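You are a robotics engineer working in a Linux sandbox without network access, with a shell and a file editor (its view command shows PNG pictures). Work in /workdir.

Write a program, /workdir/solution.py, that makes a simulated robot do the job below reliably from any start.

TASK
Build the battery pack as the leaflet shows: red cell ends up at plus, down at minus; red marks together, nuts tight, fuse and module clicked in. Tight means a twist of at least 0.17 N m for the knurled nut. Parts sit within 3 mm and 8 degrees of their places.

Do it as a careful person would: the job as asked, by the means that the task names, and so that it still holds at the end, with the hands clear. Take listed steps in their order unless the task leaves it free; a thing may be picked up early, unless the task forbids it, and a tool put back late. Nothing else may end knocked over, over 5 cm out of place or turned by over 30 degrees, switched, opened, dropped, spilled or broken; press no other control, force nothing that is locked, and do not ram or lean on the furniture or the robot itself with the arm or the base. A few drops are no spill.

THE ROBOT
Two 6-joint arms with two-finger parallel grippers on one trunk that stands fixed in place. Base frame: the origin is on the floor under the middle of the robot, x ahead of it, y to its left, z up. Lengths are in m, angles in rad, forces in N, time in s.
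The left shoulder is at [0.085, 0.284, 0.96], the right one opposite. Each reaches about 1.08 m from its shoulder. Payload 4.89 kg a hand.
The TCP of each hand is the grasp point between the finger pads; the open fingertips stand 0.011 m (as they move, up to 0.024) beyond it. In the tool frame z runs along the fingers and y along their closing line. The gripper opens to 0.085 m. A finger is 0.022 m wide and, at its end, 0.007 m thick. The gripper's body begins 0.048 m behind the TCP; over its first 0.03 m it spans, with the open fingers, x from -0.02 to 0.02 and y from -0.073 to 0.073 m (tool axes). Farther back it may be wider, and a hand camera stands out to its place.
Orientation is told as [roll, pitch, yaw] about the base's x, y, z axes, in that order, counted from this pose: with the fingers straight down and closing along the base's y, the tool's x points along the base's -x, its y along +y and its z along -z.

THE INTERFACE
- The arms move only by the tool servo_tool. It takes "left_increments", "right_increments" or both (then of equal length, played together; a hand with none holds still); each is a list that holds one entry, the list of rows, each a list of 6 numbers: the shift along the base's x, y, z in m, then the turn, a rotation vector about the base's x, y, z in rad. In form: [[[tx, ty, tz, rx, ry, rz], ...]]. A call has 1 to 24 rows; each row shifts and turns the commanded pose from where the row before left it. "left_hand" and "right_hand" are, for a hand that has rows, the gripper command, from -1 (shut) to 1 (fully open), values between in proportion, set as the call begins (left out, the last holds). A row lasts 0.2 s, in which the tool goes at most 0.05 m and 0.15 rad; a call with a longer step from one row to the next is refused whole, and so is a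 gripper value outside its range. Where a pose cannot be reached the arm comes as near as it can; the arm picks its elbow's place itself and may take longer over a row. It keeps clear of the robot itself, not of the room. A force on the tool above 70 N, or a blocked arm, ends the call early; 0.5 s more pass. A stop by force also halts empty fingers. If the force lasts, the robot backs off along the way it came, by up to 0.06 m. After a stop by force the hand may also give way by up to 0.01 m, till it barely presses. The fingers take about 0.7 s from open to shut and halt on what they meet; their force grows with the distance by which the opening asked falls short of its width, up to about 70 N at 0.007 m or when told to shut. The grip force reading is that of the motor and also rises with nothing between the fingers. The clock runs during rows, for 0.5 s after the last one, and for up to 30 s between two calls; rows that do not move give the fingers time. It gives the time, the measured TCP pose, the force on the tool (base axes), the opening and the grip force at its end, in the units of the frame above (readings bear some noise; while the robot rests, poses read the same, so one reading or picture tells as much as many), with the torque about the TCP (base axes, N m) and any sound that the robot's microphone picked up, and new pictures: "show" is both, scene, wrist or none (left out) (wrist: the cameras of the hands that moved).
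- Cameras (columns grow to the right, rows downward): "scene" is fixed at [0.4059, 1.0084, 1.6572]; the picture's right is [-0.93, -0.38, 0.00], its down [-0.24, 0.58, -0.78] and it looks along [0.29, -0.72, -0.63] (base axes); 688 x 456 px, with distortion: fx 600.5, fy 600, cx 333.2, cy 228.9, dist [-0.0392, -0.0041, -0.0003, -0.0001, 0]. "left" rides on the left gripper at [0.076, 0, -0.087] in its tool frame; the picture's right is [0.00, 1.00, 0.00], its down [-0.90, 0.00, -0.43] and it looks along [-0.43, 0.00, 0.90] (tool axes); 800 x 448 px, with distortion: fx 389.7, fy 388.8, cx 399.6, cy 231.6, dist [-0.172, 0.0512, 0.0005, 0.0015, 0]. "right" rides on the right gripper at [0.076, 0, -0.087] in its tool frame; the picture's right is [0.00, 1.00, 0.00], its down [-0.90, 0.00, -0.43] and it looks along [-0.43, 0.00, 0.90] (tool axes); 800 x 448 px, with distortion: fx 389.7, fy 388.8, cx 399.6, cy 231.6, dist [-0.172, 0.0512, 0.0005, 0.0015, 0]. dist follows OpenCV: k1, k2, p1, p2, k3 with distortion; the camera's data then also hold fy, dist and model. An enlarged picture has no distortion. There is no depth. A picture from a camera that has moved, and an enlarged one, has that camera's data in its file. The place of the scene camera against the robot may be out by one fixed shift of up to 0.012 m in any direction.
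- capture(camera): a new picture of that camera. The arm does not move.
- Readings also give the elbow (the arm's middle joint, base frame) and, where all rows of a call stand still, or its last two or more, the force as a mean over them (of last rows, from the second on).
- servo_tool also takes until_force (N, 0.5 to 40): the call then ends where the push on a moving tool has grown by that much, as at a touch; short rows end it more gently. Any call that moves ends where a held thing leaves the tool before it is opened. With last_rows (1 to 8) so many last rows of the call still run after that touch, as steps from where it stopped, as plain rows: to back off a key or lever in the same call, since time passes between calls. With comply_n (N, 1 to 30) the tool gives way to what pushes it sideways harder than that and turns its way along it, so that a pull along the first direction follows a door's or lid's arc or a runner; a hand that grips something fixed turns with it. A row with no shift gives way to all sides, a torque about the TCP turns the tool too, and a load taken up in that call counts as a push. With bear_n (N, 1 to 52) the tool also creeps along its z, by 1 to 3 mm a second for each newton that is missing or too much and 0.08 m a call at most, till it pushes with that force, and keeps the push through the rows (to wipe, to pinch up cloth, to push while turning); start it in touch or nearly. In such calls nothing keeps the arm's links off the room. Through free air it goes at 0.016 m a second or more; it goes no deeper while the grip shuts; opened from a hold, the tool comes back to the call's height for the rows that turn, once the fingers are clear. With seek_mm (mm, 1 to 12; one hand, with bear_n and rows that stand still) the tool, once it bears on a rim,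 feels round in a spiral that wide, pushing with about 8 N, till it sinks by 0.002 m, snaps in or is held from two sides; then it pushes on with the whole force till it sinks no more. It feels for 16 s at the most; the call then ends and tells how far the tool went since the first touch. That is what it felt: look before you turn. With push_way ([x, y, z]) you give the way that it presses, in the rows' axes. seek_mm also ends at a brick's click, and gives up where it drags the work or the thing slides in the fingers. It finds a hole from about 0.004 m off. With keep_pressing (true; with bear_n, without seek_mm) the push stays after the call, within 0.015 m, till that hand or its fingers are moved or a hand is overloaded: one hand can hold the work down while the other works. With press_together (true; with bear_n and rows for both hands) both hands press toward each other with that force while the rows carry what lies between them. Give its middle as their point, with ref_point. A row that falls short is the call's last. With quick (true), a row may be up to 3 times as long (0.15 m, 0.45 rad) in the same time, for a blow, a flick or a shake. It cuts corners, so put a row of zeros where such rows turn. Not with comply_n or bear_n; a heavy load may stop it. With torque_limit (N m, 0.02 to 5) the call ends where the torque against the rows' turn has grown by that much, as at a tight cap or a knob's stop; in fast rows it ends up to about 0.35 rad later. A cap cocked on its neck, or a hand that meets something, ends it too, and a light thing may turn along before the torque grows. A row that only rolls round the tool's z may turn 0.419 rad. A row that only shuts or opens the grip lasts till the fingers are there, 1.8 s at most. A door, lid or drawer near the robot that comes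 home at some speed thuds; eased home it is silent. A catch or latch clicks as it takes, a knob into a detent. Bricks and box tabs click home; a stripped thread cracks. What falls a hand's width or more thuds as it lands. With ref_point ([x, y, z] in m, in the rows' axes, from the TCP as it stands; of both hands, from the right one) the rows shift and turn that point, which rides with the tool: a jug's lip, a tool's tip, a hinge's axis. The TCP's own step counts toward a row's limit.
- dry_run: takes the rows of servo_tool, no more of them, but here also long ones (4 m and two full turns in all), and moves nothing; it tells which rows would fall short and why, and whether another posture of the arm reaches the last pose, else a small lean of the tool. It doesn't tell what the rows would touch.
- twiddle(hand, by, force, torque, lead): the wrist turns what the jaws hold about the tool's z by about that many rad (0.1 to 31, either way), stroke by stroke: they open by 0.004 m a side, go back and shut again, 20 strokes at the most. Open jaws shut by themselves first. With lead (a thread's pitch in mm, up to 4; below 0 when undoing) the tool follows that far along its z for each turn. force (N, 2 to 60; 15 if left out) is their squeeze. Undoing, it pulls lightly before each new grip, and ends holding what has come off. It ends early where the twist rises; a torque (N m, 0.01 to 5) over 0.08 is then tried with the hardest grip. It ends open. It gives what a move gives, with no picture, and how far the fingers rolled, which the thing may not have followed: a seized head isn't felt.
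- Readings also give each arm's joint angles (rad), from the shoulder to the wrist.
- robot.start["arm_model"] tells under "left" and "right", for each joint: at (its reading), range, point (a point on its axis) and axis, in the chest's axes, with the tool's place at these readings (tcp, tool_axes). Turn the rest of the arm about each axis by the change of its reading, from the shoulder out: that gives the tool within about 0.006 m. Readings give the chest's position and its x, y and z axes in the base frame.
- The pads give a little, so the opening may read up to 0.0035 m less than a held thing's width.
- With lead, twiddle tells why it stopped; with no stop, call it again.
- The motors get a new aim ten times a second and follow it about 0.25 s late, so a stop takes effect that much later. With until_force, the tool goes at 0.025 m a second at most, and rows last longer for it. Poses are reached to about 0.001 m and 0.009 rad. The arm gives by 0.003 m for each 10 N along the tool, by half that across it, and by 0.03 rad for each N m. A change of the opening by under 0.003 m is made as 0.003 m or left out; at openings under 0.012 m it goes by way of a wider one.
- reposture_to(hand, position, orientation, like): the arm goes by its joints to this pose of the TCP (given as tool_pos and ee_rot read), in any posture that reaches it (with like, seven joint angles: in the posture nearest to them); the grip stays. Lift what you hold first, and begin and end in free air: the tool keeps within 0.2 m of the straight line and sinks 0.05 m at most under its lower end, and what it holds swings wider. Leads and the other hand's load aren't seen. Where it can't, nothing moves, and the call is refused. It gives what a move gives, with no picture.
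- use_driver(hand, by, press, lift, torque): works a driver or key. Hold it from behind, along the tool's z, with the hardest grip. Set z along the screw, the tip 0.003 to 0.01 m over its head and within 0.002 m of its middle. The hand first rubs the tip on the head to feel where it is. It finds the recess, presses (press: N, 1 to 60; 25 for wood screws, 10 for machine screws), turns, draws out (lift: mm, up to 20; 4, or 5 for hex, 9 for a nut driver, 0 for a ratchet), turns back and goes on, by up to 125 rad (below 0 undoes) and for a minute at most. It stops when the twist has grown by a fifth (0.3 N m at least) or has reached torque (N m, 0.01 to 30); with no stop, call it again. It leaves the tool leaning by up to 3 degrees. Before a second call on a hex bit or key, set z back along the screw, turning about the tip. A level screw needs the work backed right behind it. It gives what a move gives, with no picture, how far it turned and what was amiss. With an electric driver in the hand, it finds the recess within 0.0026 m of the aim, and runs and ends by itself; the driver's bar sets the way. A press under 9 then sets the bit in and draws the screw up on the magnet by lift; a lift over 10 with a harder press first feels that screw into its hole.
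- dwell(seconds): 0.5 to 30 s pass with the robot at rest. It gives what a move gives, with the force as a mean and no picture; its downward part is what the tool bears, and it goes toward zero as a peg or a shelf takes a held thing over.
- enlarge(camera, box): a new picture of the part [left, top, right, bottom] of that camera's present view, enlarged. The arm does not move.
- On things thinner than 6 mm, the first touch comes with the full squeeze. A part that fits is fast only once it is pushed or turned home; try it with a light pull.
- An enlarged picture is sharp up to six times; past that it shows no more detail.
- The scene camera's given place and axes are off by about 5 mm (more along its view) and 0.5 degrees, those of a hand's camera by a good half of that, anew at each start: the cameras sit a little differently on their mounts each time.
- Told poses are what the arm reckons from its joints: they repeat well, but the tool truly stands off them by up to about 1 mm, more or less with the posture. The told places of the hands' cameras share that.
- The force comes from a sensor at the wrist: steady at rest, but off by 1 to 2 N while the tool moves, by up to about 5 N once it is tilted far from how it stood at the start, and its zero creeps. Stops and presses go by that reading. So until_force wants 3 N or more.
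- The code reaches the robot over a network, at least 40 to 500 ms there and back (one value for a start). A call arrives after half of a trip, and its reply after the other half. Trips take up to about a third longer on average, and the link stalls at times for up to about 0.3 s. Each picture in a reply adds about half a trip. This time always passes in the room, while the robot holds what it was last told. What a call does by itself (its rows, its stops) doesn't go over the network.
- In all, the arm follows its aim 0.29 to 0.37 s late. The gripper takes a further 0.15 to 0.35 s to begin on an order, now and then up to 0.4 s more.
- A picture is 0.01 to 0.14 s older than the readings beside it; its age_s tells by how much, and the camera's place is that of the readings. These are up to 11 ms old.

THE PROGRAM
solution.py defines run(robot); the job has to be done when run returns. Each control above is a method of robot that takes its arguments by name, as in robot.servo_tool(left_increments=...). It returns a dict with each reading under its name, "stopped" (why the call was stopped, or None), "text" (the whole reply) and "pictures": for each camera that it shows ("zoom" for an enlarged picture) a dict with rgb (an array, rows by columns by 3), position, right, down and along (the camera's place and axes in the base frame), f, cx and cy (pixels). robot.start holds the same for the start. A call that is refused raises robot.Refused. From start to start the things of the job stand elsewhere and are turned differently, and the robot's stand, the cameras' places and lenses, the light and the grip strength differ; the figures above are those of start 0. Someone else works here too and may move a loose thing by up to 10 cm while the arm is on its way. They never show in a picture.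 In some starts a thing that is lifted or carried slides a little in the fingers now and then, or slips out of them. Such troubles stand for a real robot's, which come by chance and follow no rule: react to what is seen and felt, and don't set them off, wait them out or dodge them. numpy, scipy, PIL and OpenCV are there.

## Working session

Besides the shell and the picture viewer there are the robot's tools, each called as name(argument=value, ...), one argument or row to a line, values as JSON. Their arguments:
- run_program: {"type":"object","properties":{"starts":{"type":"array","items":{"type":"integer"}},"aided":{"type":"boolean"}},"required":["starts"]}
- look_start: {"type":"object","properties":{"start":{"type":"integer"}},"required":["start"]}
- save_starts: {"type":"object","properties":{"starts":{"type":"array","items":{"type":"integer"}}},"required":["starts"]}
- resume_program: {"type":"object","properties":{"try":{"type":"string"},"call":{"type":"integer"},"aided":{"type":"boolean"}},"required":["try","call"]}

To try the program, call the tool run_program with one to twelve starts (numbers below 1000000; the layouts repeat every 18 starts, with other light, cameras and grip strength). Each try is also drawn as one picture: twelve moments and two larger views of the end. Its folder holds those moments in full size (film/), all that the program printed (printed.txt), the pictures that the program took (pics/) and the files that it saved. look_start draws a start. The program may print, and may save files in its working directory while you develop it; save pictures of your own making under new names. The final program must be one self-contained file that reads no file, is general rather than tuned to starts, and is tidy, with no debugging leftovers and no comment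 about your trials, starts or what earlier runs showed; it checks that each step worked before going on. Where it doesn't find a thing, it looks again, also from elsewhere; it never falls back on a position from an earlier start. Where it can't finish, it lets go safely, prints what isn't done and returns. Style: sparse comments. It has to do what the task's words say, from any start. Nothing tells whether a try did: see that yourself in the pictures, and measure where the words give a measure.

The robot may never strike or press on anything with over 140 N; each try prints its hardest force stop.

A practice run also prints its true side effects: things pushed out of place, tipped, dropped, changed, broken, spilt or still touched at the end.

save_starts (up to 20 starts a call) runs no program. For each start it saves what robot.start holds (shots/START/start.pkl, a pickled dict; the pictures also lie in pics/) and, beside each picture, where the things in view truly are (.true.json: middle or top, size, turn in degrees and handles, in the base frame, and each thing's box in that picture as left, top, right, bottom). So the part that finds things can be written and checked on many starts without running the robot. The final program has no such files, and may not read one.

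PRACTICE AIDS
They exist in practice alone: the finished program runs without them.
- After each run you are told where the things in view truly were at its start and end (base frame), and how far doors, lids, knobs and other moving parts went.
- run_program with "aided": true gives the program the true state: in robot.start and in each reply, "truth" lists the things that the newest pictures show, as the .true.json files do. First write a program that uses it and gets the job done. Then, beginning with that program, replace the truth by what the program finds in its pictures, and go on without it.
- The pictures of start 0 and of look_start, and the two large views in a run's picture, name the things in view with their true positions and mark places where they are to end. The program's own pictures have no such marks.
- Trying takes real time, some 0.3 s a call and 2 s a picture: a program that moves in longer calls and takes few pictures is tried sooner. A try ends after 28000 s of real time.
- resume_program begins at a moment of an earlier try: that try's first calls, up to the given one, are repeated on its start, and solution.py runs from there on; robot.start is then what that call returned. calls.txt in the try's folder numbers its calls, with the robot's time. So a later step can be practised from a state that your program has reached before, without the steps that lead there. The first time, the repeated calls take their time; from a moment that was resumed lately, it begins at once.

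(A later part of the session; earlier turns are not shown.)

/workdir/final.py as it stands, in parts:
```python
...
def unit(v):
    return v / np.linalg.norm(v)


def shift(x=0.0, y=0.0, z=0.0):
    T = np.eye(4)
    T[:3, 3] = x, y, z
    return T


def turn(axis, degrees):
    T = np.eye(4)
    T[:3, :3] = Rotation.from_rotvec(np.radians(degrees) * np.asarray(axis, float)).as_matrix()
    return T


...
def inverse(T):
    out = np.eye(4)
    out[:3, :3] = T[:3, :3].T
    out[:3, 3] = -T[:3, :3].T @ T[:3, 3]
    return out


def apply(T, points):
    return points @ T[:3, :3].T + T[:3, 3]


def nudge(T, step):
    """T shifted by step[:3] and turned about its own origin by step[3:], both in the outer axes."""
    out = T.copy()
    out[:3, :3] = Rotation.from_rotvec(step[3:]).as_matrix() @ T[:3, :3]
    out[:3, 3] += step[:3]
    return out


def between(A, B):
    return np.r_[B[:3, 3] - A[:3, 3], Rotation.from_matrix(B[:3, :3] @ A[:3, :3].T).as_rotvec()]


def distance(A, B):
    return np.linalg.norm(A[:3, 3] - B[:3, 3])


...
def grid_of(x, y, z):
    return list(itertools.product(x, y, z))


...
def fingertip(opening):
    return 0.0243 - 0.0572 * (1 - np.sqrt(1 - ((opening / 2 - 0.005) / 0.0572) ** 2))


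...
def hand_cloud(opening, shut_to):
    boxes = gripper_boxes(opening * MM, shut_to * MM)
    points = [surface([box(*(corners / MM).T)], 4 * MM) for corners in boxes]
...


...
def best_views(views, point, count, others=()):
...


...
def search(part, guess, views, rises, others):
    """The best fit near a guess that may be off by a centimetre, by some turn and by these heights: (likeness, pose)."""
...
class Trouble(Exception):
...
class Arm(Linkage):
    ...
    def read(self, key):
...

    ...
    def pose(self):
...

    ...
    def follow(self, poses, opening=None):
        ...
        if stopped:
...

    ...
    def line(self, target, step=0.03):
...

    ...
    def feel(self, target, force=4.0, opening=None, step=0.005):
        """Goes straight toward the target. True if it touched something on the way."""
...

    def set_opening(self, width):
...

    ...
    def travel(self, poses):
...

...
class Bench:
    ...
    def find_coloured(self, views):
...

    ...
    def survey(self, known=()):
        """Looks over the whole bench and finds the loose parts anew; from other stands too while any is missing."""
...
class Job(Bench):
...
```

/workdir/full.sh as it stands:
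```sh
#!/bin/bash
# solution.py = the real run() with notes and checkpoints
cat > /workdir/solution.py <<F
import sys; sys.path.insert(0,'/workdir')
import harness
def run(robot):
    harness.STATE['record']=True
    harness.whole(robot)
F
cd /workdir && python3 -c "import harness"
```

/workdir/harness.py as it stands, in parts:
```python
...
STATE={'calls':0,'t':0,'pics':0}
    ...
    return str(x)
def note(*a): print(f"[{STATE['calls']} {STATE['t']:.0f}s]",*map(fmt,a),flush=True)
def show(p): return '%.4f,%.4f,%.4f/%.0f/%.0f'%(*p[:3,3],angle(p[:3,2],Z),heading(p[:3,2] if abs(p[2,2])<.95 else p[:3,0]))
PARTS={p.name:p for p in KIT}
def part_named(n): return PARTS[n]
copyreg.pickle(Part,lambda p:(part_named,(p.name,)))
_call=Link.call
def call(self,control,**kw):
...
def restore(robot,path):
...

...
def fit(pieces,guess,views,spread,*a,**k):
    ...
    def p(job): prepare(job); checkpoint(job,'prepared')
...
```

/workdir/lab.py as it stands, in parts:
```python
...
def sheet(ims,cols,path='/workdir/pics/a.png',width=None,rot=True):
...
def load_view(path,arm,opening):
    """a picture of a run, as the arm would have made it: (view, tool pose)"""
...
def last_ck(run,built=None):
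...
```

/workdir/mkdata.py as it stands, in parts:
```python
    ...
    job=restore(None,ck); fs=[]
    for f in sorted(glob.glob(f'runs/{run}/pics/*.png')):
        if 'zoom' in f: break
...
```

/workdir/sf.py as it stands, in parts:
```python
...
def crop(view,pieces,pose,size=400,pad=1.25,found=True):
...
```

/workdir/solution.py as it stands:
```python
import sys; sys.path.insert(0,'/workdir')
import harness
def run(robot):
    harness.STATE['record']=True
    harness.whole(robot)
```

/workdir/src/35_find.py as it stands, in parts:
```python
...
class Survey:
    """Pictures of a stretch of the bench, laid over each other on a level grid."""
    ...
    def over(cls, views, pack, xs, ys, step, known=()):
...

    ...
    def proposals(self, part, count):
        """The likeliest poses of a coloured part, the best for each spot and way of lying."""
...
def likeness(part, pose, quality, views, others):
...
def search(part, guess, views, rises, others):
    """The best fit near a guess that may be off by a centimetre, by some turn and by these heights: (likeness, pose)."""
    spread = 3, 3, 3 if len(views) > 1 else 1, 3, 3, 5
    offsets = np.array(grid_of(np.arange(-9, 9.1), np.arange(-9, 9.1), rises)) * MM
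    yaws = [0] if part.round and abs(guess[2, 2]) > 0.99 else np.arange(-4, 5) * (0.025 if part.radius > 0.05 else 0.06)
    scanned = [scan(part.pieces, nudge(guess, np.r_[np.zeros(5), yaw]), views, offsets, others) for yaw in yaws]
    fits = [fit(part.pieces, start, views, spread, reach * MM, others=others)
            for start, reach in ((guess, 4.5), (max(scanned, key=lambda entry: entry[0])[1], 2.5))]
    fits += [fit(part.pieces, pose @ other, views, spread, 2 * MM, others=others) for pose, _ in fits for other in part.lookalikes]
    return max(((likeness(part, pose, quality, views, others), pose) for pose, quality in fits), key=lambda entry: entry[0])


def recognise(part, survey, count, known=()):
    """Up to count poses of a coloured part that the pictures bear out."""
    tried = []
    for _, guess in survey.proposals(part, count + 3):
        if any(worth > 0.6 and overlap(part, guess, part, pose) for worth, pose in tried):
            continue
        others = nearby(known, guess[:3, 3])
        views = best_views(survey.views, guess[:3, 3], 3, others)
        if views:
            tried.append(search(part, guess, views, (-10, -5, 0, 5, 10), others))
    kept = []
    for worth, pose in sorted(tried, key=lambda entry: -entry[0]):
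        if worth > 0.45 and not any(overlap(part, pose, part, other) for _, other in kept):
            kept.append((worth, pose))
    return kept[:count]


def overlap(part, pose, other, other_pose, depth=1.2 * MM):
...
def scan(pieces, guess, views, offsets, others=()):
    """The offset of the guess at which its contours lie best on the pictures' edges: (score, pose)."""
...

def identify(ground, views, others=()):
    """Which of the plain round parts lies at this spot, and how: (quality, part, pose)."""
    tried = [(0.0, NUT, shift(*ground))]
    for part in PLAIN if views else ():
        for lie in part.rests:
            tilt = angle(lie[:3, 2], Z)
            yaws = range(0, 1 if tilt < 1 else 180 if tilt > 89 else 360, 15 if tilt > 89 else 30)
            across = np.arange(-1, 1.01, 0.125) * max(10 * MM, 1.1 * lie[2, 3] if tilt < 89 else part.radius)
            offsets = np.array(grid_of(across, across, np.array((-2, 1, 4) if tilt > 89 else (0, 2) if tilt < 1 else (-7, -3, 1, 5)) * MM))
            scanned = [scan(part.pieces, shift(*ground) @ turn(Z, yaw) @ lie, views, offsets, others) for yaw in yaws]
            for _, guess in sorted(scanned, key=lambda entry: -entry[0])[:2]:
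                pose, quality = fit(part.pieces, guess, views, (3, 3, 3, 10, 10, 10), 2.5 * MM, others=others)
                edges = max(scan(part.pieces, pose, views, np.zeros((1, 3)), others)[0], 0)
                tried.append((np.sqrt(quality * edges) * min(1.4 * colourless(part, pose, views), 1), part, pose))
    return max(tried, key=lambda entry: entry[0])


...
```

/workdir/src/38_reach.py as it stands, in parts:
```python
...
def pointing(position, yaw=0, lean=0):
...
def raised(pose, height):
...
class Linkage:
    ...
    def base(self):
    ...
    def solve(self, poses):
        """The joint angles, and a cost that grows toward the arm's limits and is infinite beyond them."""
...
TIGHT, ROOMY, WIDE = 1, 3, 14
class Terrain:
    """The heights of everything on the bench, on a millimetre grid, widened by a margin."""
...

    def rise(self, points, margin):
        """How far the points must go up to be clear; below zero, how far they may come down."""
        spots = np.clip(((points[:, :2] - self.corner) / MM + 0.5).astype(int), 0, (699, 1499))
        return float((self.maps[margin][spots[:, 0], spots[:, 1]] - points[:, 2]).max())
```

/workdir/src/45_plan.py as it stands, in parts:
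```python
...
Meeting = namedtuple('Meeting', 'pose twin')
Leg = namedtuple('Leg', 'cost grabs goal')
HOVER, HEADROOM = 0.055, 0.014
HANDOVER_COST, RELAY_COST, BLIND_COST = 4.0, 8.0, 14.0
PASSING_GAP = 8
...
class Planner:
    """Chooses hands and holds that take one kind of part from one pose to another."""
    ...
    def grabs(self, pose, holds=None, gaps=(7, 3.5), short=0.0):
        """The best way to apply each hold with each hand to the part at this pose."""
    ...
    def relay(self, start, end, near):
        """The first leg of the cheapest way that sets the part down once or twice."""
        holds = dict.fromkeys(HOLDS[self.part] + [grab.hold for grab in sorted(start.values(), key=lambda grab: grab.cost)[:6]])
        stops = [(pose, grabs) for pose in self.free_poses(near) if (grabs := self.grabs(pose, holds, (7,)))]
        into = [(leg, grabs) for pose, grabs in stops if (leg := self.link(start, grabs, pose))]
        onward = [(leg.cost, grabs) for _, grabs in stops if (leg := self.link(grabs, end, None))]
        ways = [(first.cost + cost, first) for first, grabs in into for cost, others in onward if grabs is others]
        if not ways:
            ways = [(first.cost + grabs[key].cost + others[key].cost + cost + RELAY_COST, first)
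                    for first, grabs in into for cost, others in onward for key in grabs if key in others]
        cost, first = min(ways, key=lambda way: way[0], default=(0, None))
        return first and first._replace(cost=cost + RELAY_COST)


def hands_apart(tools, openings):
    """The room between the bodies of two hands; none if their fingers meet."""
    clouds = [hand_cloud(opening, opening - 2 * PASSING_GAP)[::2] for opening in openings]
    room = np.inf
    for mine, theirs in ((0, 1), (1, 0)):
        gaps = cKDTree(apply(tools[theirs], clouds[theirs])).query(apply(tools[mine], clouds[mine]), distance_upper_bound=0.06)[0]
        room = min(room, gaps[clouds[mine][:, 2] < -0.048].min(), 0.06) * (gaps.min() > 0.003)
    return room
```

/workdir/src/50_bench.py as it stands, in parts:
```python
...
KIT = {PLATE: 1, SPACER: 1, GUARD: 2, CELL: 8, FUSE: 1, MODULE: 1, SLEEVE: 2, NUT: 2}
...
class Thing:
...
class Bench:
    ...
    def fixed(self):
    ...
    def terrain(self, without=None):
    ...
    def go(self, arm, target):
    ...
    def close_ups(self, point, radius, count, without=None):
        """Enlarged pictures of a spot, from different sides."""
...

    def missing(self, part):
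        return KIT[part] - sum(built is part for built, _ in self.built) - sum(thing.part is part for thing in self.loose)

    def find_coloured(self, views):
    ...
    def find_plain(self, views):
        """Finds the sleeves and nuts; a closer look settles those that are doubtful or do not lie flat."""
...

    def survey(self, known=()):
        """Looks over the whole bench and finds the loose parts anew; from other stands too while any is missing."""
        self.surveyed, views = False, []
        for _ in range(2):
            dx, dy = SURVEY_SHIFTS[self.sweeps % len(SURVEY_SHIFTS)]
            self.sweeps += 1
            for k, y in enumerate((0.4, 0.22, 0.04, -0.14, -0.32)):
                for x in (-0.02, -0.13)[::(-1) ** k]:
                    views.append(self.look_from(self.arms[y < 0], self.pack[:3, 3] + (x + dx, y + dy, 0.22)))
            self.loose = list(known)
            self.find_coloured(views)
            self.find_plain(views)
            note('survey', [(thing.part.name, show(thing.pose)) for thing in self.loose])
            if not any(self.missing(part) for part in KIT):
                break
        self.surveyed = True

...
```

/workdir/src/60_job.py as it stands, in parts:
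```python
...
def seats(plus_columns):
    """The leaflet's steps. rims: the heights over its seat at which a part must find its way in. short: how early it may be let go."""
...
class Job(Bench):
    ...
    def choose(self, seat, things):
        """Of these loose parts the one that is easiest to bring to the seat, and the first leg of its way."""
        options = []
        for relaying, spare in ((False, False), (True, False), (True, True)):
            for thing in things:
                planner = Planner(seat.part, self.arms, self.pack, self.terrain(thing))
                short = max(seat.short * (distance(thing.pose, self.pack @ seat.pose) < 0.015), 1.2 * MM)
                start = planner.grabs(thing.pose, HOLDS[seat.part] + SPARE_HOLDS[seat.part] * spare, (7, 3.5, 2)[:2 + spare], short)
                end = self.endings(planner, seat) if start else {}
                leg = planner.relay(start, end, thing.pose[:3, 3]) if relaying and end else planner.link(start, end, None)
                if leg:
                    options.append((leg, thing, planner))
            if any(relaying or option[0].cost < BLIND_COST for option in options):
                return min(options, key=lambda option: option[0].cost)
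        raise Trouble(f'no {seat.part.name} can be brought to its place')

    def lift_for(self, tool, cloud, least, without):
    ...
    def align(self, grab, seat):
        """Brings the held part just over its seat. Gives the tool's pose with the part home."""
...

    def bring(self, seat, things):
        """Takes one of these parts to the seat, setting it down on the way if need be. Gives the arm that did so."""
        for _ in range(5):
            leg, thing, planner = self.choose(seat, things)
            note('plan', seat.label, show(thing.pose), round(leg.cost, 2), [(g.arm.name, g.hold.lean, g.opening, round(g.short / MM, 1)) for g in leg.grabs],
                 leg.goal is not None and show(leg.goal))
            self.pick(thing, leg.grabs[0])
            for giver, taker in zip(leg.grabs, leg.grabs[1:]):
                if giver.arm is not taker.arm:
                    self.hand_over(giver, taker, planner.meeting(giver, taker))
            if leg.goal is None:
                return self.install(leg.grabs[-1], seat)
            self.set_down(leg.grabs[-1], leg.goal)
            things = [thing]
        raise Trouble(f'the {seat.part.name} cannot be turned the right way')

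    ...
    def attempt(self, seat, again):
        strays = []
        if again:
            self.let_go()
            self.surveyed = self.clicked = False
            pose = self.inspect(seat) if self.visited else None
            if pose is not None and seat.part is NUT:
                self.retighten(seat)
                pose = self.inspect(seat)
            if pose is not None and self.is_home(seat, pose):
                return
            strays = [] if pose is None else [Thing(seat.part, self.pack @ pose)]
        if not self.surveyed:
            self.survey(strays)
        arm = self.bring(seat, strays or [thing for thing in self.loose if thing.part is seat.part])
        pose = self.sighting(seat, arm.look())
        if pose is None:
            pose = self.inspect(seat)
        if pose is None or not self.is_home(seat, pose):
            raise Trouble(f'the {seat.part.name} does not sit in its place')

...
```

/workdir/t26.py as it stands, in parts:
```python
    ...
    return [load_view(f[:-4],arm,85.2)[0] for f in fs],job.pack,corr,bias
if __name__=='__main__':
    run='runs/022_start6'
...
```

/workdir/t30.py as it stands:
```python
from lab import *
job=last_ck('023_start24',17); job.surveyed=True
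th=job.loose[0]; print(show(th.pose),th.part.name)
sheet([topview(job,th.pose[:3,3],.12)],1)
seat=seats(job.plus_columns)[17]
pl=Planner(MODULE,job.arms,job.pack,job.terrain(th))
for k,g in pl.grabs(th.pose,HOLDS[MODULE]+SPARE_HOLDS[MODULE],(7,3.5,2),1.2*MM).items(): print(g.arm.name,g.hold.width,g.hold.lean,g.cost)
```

```bash
cd /workdir; python3 - <<'E'
def sub(f,a,b):
    s=open(f).read(); assert s.count(a)==1,(f,a,s.count(a)); open(f,'w').write(s.replace(a,b))
sub('src/35_find.py','''    """Up to count poses of a coloured part that the pictures bear out."""
    tried = []
    for _, guess in survey.proposals(part, count + 3):
        if any(worth > 0.6 and overlap(part, guess, part, pose) for worth, pose in tried):
            continue
''','''    """Up to count poses of a coloured part that the pictures bear out, besides the known ones."""
    tried = []
    for _, guess in survey.proposals(part, count + 3 + sum(pieces is part.pieces for pieces, _ in known)):
        if is_known(part, guess, known) or any(worth > 0.6 and overlap(part, guess, part, pose) for worth, pose in tried):
            continue
''')
sub('src/35_find.py','''        if worth > 0.45 and not any(overlap(part, pose, part, other) for _, other in kept):
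''','''        if worth > 0.45 and not is_known(part, pose, known) and not any(overlap(part, pose, part, other) for _, other in kept):
''')
sub('src/35_find.py','''def recognise(''','''def is_known(part, pose, known):
    return any(pieces is part.pieces and distance(pose, other) < 0.014 for pieces, other in known)


def recognise(''')
E
cat > t31.py <<'E'
from lab import *
import re
def load(run,first,last,job):
    vs=[]
    for f in sorted(glob.glob(f'runs/{run}/pics/*.png')):
        n=int(os.path.basename(f)[:3]); h=f[:-4].split('_')[-1]
        if first<=n<=last and h in HANDS: vs.append(load_view(f[:-4],job.arms[HANDS.index(h)],85.2)[0])
    return vs
if __name__=='__main__':
    job=last_ck('023_start21'); print(len(job.built))
    fs=[os.path.basename(f) for f in sorted(glob.glob('runs/023_start21/pics/*.png'))]; print(fs[-16:])
    n=int(fs[-3][:3]); views=load('023_start21',n-9,n,job); job.loose=[]; t=time.time()
    job.find_coloured(views); print([(t.part.name,show(t.pose)) for t in job.loose],time.time()-t)
E
python3 t31.py; grep -n "def load_view" -A12 lab.py
```

```text
7
['470_right.png', '472_right.png', '474_zoom.png', '476_zoom.png', '479_left.png', '481_left.png', '483_left.png', '485_left.png', '488_left.png', '490_left.png', '493_right.png', '495_right.png', '497_right.png', '499_right.png', '501_zoom.png', '503_zoom.png']
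[('plate', '0.7160,-0.1285,0.7564/0/-171'), ('spacer', '0.8360,-0.1605,0.7573/1/0'), ('guard', '0.9135,-0.2258,0.7838/1/-0'), ('guard', '0.9137,-0.0953,0.7836/1/1'), ('cell', '0.7652,0.3510,0.7796/0/0'), ('fuse', '0.8199,-0.0452,0.7539/90/24'), ('module', '0.6442,0.0377,0.7552/90/11')] 7.745080947875977
77:def load_view(path,arm,opening):
78-    """a picture of a run, as the arm would have made it: (view, tool pose)"""
79-    pic=json.load(open(path+'.json')); pic=pic.get('camera',pic) if isinstance(pic.get('camera'),dict) else pic
80-    pic['rgb']=np.array(Image.open(path+'.png').convert('RGB')); pic['position']=np.array(pic['position'])+arm.bias
81-    for k in('right','along','down'): pic[k]=np.array(pic[k])
82-    v=View(pic,arm.correction); tool=v.told@inverse(arm.mount); v.blockers=[(finger_pieces(opening*MM),tool)]
83-    return v,tool
84-def last_ck(run,built=None):
85-    for c in sorted(glob.glob(f'runs/{run}/ck*.pkl'),key=lambda f:int(f.split('ck')[-1][:-4]))[::-1]:
86-        job=restore(None,c)
87-        if built is None or len(job.built)==built: return job
88-def topview(job,centre,half=.15,extra=(),scale=2):
89-    t=Terrain(job.pack,job.things()+list(extra)); h=t.maps[TIGHT]; i,j=((np.array(centre[:2])-t.corner)/MM).astype(int); n=int(half/MM)
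```

```bash
cd /workdir; cat > t32.py <<'E'
from t31 import *
import sf
job=last_ck('023_start21')
views=load('023_start21',479,499,job); job.loose=[]
job.find_coloured(views); print([(t.part.name,show(t.pose)) for t in job.loose if t.part in (CELL,GUARD)])
th=[t for t in job.loose if t.part is CELL][0]
vs=best_views(views,th.pose[:3,3],3)
print(search(CELL,th.pose,vs,[0],[])[0])
sheet([sf.crop(v,CELL.pieces,th.pose,330) for v in vs],3)
E
python3 t32.py
```

```text
[('guard', '0.9135,-0.2258,0.7838/1/-0'), ('guard', '0.9119,-0.0953,0.7865/1/180'), ('cell', '0.7621,0.3464,0.7842/0/0')]
0.6180373
```

View /workdir/pics/a.png

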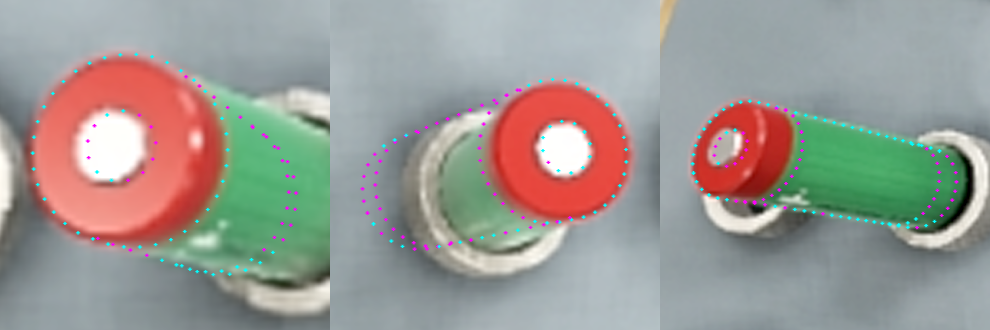

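```bash
cd /workdir; python3 - <<'E'
def sub(f,a,b):
    s=open(f).read(); assert s.count(a)==1,(f,a,s.count(a)); open(f,'w').write(s.replace(a,b))
sub('src/35_find.py','''    return max(((likeness(part, pose, quality, views, others), pose) for pose, quality in fits), key=lambda entry: entry[0])
''','''    return max(((likeness(part, pose, quality, views, others), pose) for pose, quality in fits), key=lambda entry: entry[0])


def tipped(part, worth, pose, views, others):
    """Improves a middling find by tipping it, for a part that leans on something: (likeness, pose)."""
    offsets = np.array(grid_of(np.arange(-9, 9.1), np.arange(-9, 9.1), (-4, 0, 4, 8))) * MM
    while 0.3 < worth < 0.8:
        guesses = [scan(part.pieces, nudge(pose, np.r_[0, 0, 0, 0.16 * np.cos(way), 0.16 * np.sin(way), 0]), views, offsets, others)
                   for way in np.arange(8) * np.pi / 4]
        fits = [fit(part.pieces, guess, views, (3, 3, 3, 5, 5, 5), 3 * MM, others=others)
                for _, guess in sorted(guesses, key=lambda entry: -entry[0])[:3]]
        better, leaning = max(((likeness(part, *entry, views, others), entry[0]) for entry in fits), key=lambda entry: entry[0])
        if better < worth + 0.05:
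            break
        worth, pose = better, leaning
    return worth, pose
''')
sub('src/35_find.py','''            tried.append(search(part, guess, views, (-10, -5, 0, 5, 10), others))
''','''            tried.append(tipped(part, *search(part, guess, views, (-10, -5, 0, 5, 10), others), views, others))
''')
E
python3 t32.py; cat tsurvey.py | head -40
```

```text
[('guard', '0.9135,-0.2258,0.7838/1/-0'), ('guard', '0.9119,-0.0953,0.7865/1/180'), ('cell', '0.7614,0.3406,0.7866/11/87')]
0.801442
"""offline survey test on data/s*.pkl"""
from lab import *
import harness
NAMES={'battery cell':CELL,'nylon sleeve':SLEEVE,'knurled nut':NUT,'cell spacer':SPACER,'contact plate':PLATE,'side guard':GUARD}
class B(Bench):
    def __init__(s,pack): s.pack=pack; s.arms=[]; s.loose=[]; s.built=[]
    def close_ups(s,*a): return []
log=[]
harness.note=lambda *a: log.append(a) if a[0]=='spot' else None
_rec=harness.recognise
def rec(part,*a):
    r=_rec(part,*a); W[part.name]=min([w for w,_ in r],default=0); return r
harness.recognise=rec
for s in sys.argv[1:]:
    views,pack,truth=pickle.load(open(f'data/s{s}.pkl','rb')); b=B(pack); t=time.time(); W={}; log.clear()
    b.find_coloured(views); t1=time.time(); b.find_plain(views)
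    def err(th):
        c=[np.array(t['centre']) for t in truth if NAMES.get(t['name']) is th.part]
        return min((np.linalg.norm((x-th.pose[:3,3])[:2]) for x in c),default=0)*1000
    print(s,'missing',[p.name for p in KIT for _ in range(b.missing(p))],'worst',{k:round(float(w),2) for k,w in W.items()},'off',[(th.part.name,round(err(th))) for th in b.loose if err(th)>3],
          'spots',' '.join(f'{a[1][0]}{a[2]:.2f}/{a[3].split("/")[1]}' for a in log),f'{t1-t:.0f}+{time.time()-t1:.0f}s',flush=True)
```

```bash
cd /workdir; ls data; sed -i "s/'spots',' '.join(.*for a in log),/'tilts',[(th.part.name,round(min(angle(th.pose[:3,2],Z)%90,90-angle(th.pose[:3,2],Z)%90))) for th in b.loose if 3<angle(th.pose[:3,2],Z)%90<87],/" tsurvey.py; (python3 tsurvey.py 0 2 3 5 6 > /tmp/a.txt & python3 tsurvey.py 8 12 13 16 17 > /tmp/b.txt; wait); cat /tmp/a.txt /tmp/b.txt | tr -d "'" | cut -c1-260
```

```text
s0.pkl
s12.pkl
s13.pkl
s16.pkl
s17.pkl
s2.pkl
s3.pkl
s4.pkl
s5.pkl
s6.pkl
s8.pkl
s9.pkl
0 missing [nut] worst {plate: 0.95, spacer: 0.83, guard: 0.76, cell: 0.74, fuse: 0.91, module: 0.87} off [] tilts [(spacer, 3)] 13+7s
2 missing [] worst {plate: 0.94, spacer: 0.87, guard: 0.77, cell: 0.73, fuse: 0.91, module: 0.91} off [] tilts [] 12+3s
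3 missing [nut] worst {plate: 0.96, spacer: 0.85, guard: 0.77, cell: 0.72, fuse: 0.77, module: 0.93} off [] tilts [] 11+6s
5 missing [nut] worst {plate: 0.92, spacer: 0.82, guard: 0.73, cell: 0.72, fuse: 0.81, module: 0.89} off [] tilts [(nut, 4)] 10+7s
6 missing [nut] worst {plate: 0.93, spacer: 0.73, guard: 0.74, cell: 0.75, fuse: 0.87, module: 0.85} off [] tilts [] 13+6s
8 missing [sleeve] worst {plate: 0.91, spacer: 0.75, guard: 0.7, cell: 0.59, fuse: 0.88, module: 0.73} off [] tilts [] 15+7s
12 missing [] worst {plate: 0.91, spacer: 0.68, guard: 0.72, cell: 0.73, fuse: 0.9, module: 0.9} off [] tilts [] 14+4s
13 missing [sleeve] worst {plate: 0.9, spacer: 0.79, guard: 0.72, cell: 0.7, fuse: 0.95, module: 0.9} off [] tilts [] 13+7s
16 missing [nut] worst {plate: 0.97, spacer: 0.78, guard: 0.79, cell: 0.74, fuse: 0.71, module: 0.82} off [] tilts [] 14+6s
17 missing [nut] worst {plate: 0.95, spacer: 0.86, guard: 0.72, cell: 0.78, fuse: 0.91, module: 0.83} off [] tilts [(spacer, 4)] 11+5s
```

```bash
cd /workdir; python3 - <<'E'
def sub(f,a,b):
    s=open(f).read(); assert s.count(a)==1,(f,a,s.count(a)); open(f,'w').write(s.replace(a,b))
sub('src/45_plan.py','''Leg = namedtuple('Leg', 'cost grabs goal')
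''','''Leg = namedtuple('Leg', 'cost grabs goal')
Shove = namedtuple('Shove', 'cost arm start end')
''')
sub('src/45_plan.py','''        return first and first._replace(cost=cost + RELAY_COST)
''','''        return first and first._replace(cost=cost + RELAY_COST)

    def pushers(self, cloud, bearing, length):
        """The ways to push these points that far along the ground with the shut fingertips."""
        way, ground = turn(Z, bearing)[:3, 0], cloud[:, 2].min() + self.terrain.rise(cloud.mean(0)[None], TIGHT) + np.ptp(cloud[:, 2]) / 2
        for yaw, lean in itertools.product(range(0, 360, 90), (0, 20, -20, 40)):
            tool = pointing(cloud.mean(0), bearing + yaw, lean) @ shift(z=-fingertip(0))
            points = apply(tool, hand_cloud(0, 0))
            step = Z * (ground + 2.5 * MM - points[:, 2].min())
            low = points[points[:, 2] + step[2] < cloud[:, 2].max() + 2 * MM]
            step += way * ((cloud @ way).min() - (low @ way).max() - 3 * MM)
            if all(self.terrain.rise(points + step + way * along, TIGHT) < -MM for along in np.linspace(0, length, 5)):
                start, end = shift(*step) @ tool, shift(*step + way * length) @ tool
                for arm in self.arms:
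                    strain = arm.solve(np.array([start, end, raised(start, HOVER), raised(end, HOVER)]))[1].max()
                    if np.isfinite(strain):
                        yield Shove(strain + abs(lean) / 20 + (yaw % 180 > 0) / 2, arm, start, end)

    def shove(self, pose):
        """The best way to push a part that no hold fits out of its tight spot."""
        cloud = apply(pose, self.part.cloud)
        core = cloud - (cloud - cloud.mean(0)) * (0.2, 0.2, 0)
        shoves = []
        for bearing, length in itertools.product(range(0, 360, 15), (0.02, 0.04, 0.07)):
            way = turn(Z, bearing)[:3, 0] * length
            if all(abs(self.terrain.rise(core + way * share, TIGHT)) < 4 * MM for share in np.linspace(0.1, 1, 10)):
                for shove in sorted(self.pushers(cloud, bearing, length), key=lambda shove: shove.cost)[:1]:
                    ends = [self.grabs(nudge(pose, np.r_[way, 0, 0, yaw]), None, (7,), 1.2 * MM) for yaw in (-0.5, 0, 0.5)]
                    shoves.append(shove._replace(cost=shove.cost - 20 * length - 2 * sum(len(grabs) ** 0.5 for grabs in ends)))
        return min(shoves, key=lambda shove: shove.cost, default=None)
''')
sub('src/45_plan.py','''        way, ground = turn(Z, bearing)[:3, 0], cloud[:, 2].min() + self.terrain.rise(cloud.mean(0)[None], TIGHT) + np.ptp(cloud[:, 2]) / 2
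''','''        way, middle = turn(Z, bearing)[:3, 0], cloud.mean(0)
        ground = middle[2] + self.terrain.rise(middle[None], TIGHT)
''')
sub('src/45_plan.py',"pointing(cloud.mean(0), bearing + yaw, lean)","pointing(middle, bearing + yaw, lean)")
sub('src/60_job.py','''                return min(options, key=lambda option: option[0].cost)
        raise Trouble(f'no {seat.part.name} can be brought to its place')
''','''                return min(options, key=lambda option: option[0].cost)
''')
sub('src/60_job.py','''    def bring(self, seat, things):''','''    def push_clear(self, things):
        """Pushes one of these parts to where the fingers have room for it."""
        shoves = [(shove, thing) for thing in things if (shove := Planner(thing.part, self.arms, self.pack, self.terrain(thing)).shove(thing.pose))]
        if not shoves:
            raise Trouble(f'the {things[0].part.name} lies where no hand can take it')
        (_, arm, start, end), thing = min(shoves, key=lambda entry: entry[0].cost)
        note('shove', show(thing.pose), arm.name, show(start), show(end))
        self.go(arm, raised(start, self.lift_for(start, hand_cloud(OPEN, 0), HOVER, None)))
        arm.set_opening(0)
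        if arm.feel(start):
            raise Trouble(f'the fingers met something on the way to the {thing.part.name}')
        arm.feel(end, 6)
        note('shoved', between(end, arm.pose) / MM, arm.read('force'))
        arm.line(shift(*3 * MM * unit(between(end, start)[:3])) @ arm.pose)
        arm.line(raised(arm.pose, self.lift_for(arm.pose, hand_cloud(OPEN, 0), HOVER, None)), 0.02)

    def bring(self, seat, things):''')
sub('src/60_job.py','''        for _ in range(5):
            leg, thing, planner = self.choose(seat, things)
''','''        for _ in range(6):
            if not things:
                raise Trouble(f'no {seat.part.name} was found')
            choice = self.choose(seat, things)
            if choice is None:
                self.push_clear(things)
                self.survey(lost=seat.part)
                things = self.lying(seat.part)
                continue
            leg, thing, planner = choice
''')
sub('src/60_job.py','''            self.survey(strays)
        arm = self.bring(seat, strays or [thing for thing in self.loose if thing.part is seat.part])
''','''            self.survey(strays, seat.part if again else None)
        arm = self.bring(seat, strays or self.lying(seat.part))
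''')
sub('src/50_bench.py','''    def missing(self, part):
        return KIT[part] - sum(built is part for built, _ in self.built) - sum(thing.part is part for thing in self.loose)
''','''    def lying(self, part):
        return [thing for thing in self.loose if thing.part is part]

    def missing(self, part):
        return KIT[part] - sum(built is part for built, _ in self.built) - len(self.lying(part))
''')
sub('src/50_bench.py','''    def survey(self, known=()):''','''    def find_on_pack(self, part):
        """Looks for a part that may have fallen onto the pack."""
        views, known = self.close_ups(self.pack[:3, 3] + 0.04 * Z, 0.1, 3), self.things()
        survey = Survey.over(views, self.pack, (-0.054, 0.055), (-0.09, 0.091), 2 * MM)
        survey.ground[..., 2] = ndimage.median_filter(Terrain(self.pack, self.fixed()).height(survey.ground, TIGHT), 9)
        if part.probes:
            found = recognise(part, survey, 1, known)
        else:
            spots = survey.ground[4::9, 4::9].reshape(-1, 3)
            found = [identify(spot, best_views(views, spot + 0.01 * Z, 2, known), known, [part])[::2] for spot in spots]
        worth, pose = max([entry for entry in found if not is_known(part, entry[1], known)], key=lambda entry: entry[0], default=(0, None))
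        note('on pack', part.name, worth, pose is not None and show(pose))
        if worth > 0.55:
            self.loose.append(Thing(part, pose))

    def survey(self, known=(), lost=None):''')
sub('src/50_bench.py','''            self.find_plain(views)
''','''            self.find_plain(views)
            if lost and self.missing(lost):
                self.find_on_pack(lost)
''')
sub('src/35_find.py','''def identify(ground, views, others=()):''','''def identify(ground, views, others=(), parts=PLAIN):''')
sub('src/35_find.py','''    for part in PLAIN if views else ():''','''    for part in parts if views else ():''')
sub('src/38_reach.py','''    def rise(self, points, margin):
        """How far the points must go up to be clear; below zero, how far they may come down."""
        spots = np.clip(((points[:, :2] - self.corner) / MM + 0.5).astype(int), 0, (699, 1499))
        return float((self.maps[margin][spots[:, 0], spots[:, 1]] - points[:, 2]).max())
''','''    def height(self, points, margin):
        spots = np.clip(((points[..., :2] - self.corner) / MM + 0.5).astype(int), 0, (699, 1499))
        return self.maps[margin][spots[..., 0], spots[..., 1]]

    def rise(self, points, margin):
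        """How far the points must go up to be clear; below zero, how far they may come down."""
        return float((self.height(points, margin) - points[:, 2]).max())
''')
sub('src/45_plan.py','''        ground = middle[2] + self.terrain.rise(middle[None], TIGHT)
''','''        ground = self.terrain.height(middle, TIGHT)
''')
E
cat >> t30.py <<'E'
t=time.time(); sh=pl.shove(th.pose); print(time.time()-t,sh.cost,sh.arm.name,show(sh.start),show(sh.end))
E
python3 t30.py
cat > t25.py <<'E'
from lab import *
rng=np.random.default_rng(1)
job=restore(None,'runs/021_start16/ck513.pkl')
names=sys.argv[1].split(','); N=int(sys.argv[2])
full=seats(job.plus_columns)
for H in ((.88,.07),(.78,-.13)):
  job.pack=shift(*H,.778)
  for name in names:
    part=PARTS[name]; k=[i for i,s in enumerate(full) if s.part is part][-1]; seat=full[k]
    job.built=[(s.part,s.pose) for s in full[:k]]; job.loose=[]; base=job.terrain(); bad=[]; n=0; relays=0; shoves=0; t=time.time(); worst=0
    while n<N:
        lie=part.rests[rng.integers(min(len(part.rests),2))] if name!='guard' else part.rests[1]
        pose=job.pack@shift(rng.uniform(-.12,.06),rng.uniform(-.15,.15),MAT*MM)@turn(Z,rng.uniform(0,360))@lie
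        if base.rise(apply(pose,part.cloud),TIGHT)>1*MM: continue
        n+=1; th=Thing(part,pose); job.loose=[th]; t1=time.time()
        c=job.choose(seat,[th])
        if c: relays+=c[0].goal is not None
        else:
            sh=Planner(part,job.arms,job.pack,job.terrain(th)).shove(th.pose)
            if sh: th.pose=shift(*between(sh.start,sh.end)[:3])@th.pose
            if sh and job.choose(seat,[th]): shoves+=1
            else: bad.append((show(inverse(job.pack)@pose),bool(sh)))
        worst=max(worst,time.time()-t1)
    print(H,name,'fail',len(bad),'relay',relays,'shove',shoves,'of',N,round(time.time()-t),'s worst',round(worst,1),bad[:5],flush=True)
E
(python3 t25.py module,nut 30 > /tmp/a.txt & python3 t25.py fuse,cell 30 > /tmp/b.txt; wait); cat /tmp/a.txt /tmp/b.txt | tr -d "'"
```

```text
0.7351,0.1058,0.7557/91/52 module
0.6110658645629883 -5.716139624195722 left 0.7312,0.0750,0.7773/180/165 0.7493,0.1426,0.7773/180/165
(0.88, 0.07) module fail 0 relay 16 shove 1 of 30 19 s worst 1.7 []
(0.88, 0.07) nut fail 0 relay 21 shove 0 of 30 38 s worst 3.0 []
(0.78, -0.13) module fail 0 relay 19 shove 0 of 30 23 s worst 1.6 []
(0.78, -0.13) nut fail 0 relay 24 shove 1 of 30 48 s worst 3.5 []
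(0.88, 0.07) fuse fail 0 relay 21 shove 0 of 30 29 s worst 1.8 []
(0.88, 0.07) cell fail 0 relay 1 shove 0 of 30 10 s worst 3.8 []
(0.78, -0.13) fuse fail 0 relay 19 shove 0 of 30 23 s worst 1.5 []
(0.78, -0.13) cell fail 0 relay 1 shove 0 of 30 10 s worst 3.4 []
```

```bash
cd /workdir; python3 - <<'E'
def sub(f,a,b):
    s=open(f).read(); assert s.count(a)==1,(f,a,s.count(a)); open(f,'w').write(s.replace(a,b))
sub('harness.py','''def note(*a): print(f"[{STATE['calls']} {STATE['t']:.0f}s]",*map(fmt,a),flush=True)''',
'''def note(*a):
    line=' '.join([f"[{STATE['calls']} {STATE['t']:.0f}s]",*map(fmt,a)])
    if '/runs/' in os.getcwd() or 'workdir' not in os.getcwd():
        with open('notes.txt','a') as f: f.write(line+'\\n')
    else: print(line,flush=True)''')
s=open('harness.py').read()
s+='''
def inject(plan,seed):
    """drops parts on purpose on their way to the seat. plan: {seat index: (low, high) share of the way}"""
    rng=np.random.default_rng(seed); align=Job.align
    def a(job,grab,seat):
        k=len(job.built)
        if k in plan:
            low,high=plan.pop(k); arm=grab.arm; home=job.pack@seat.pose@grab.twin@inverse(arm.grasp); travel=Arm.travel
            def t(self,poses):
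                if self is not arm or poses is None: return travel(self,poses)
                Arm.travel=travel
                d=np.array([np.linalg.norm((p@arm.grasp-job.pack)[:2,3]) for p in poses]); want=rng.uniform(low,high)
                n=max(int(np.argmin(np.abs(d-want))),0); self.follow(poses[:n+1]); note('INJECTED drop',seat.label,show(inverse(job.pack)@self.pose@self.grasp))
                self.set_opening(self.hold.width+10); self.set_opening(max(self.hold.width-8,0)); raise Trouble('injected')
            Arm.travel=t
        return align(job,grab,seat)
    Job.align=a
'''
open('harness.py','w').write(s)
E
cat > lg.sh <<'E'
#!/bin/bash
# lg.sh RUN FROM TO : log lines of these calls; lg.sh RUN : events
d=$(ls -d /workdir/runs/$1 2>/dev/null || ls -d /workdir/runs/$1*); f=$d/notes.txt; [ -f $f ] || f=$d/printed.txt
if [ -z "$2" ]; then grep -E "TROUBLE|INJECTED|seek|on pack|shove|crack|thud" $f | sed -E 's/ +/ /g; s/; the commanded pose.*//; s/putting in the //; s/the (left|right) arm was stopped: stopped in//' | cut -c1-130
else awk -v a=$2 -v b=$3 '{n=substr($1,2)+0} n>=a && n<=b' $f | sed -E 's/ +/ /g' | cut -c1-190; fi
E
./full.sh; python3 build.py
```

```text
undefined: set()
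never used: {'heading', 'row'}
unused in proposals {'row'}
unused in start_thread {'stopped'}
1961 lines; longest 159
```

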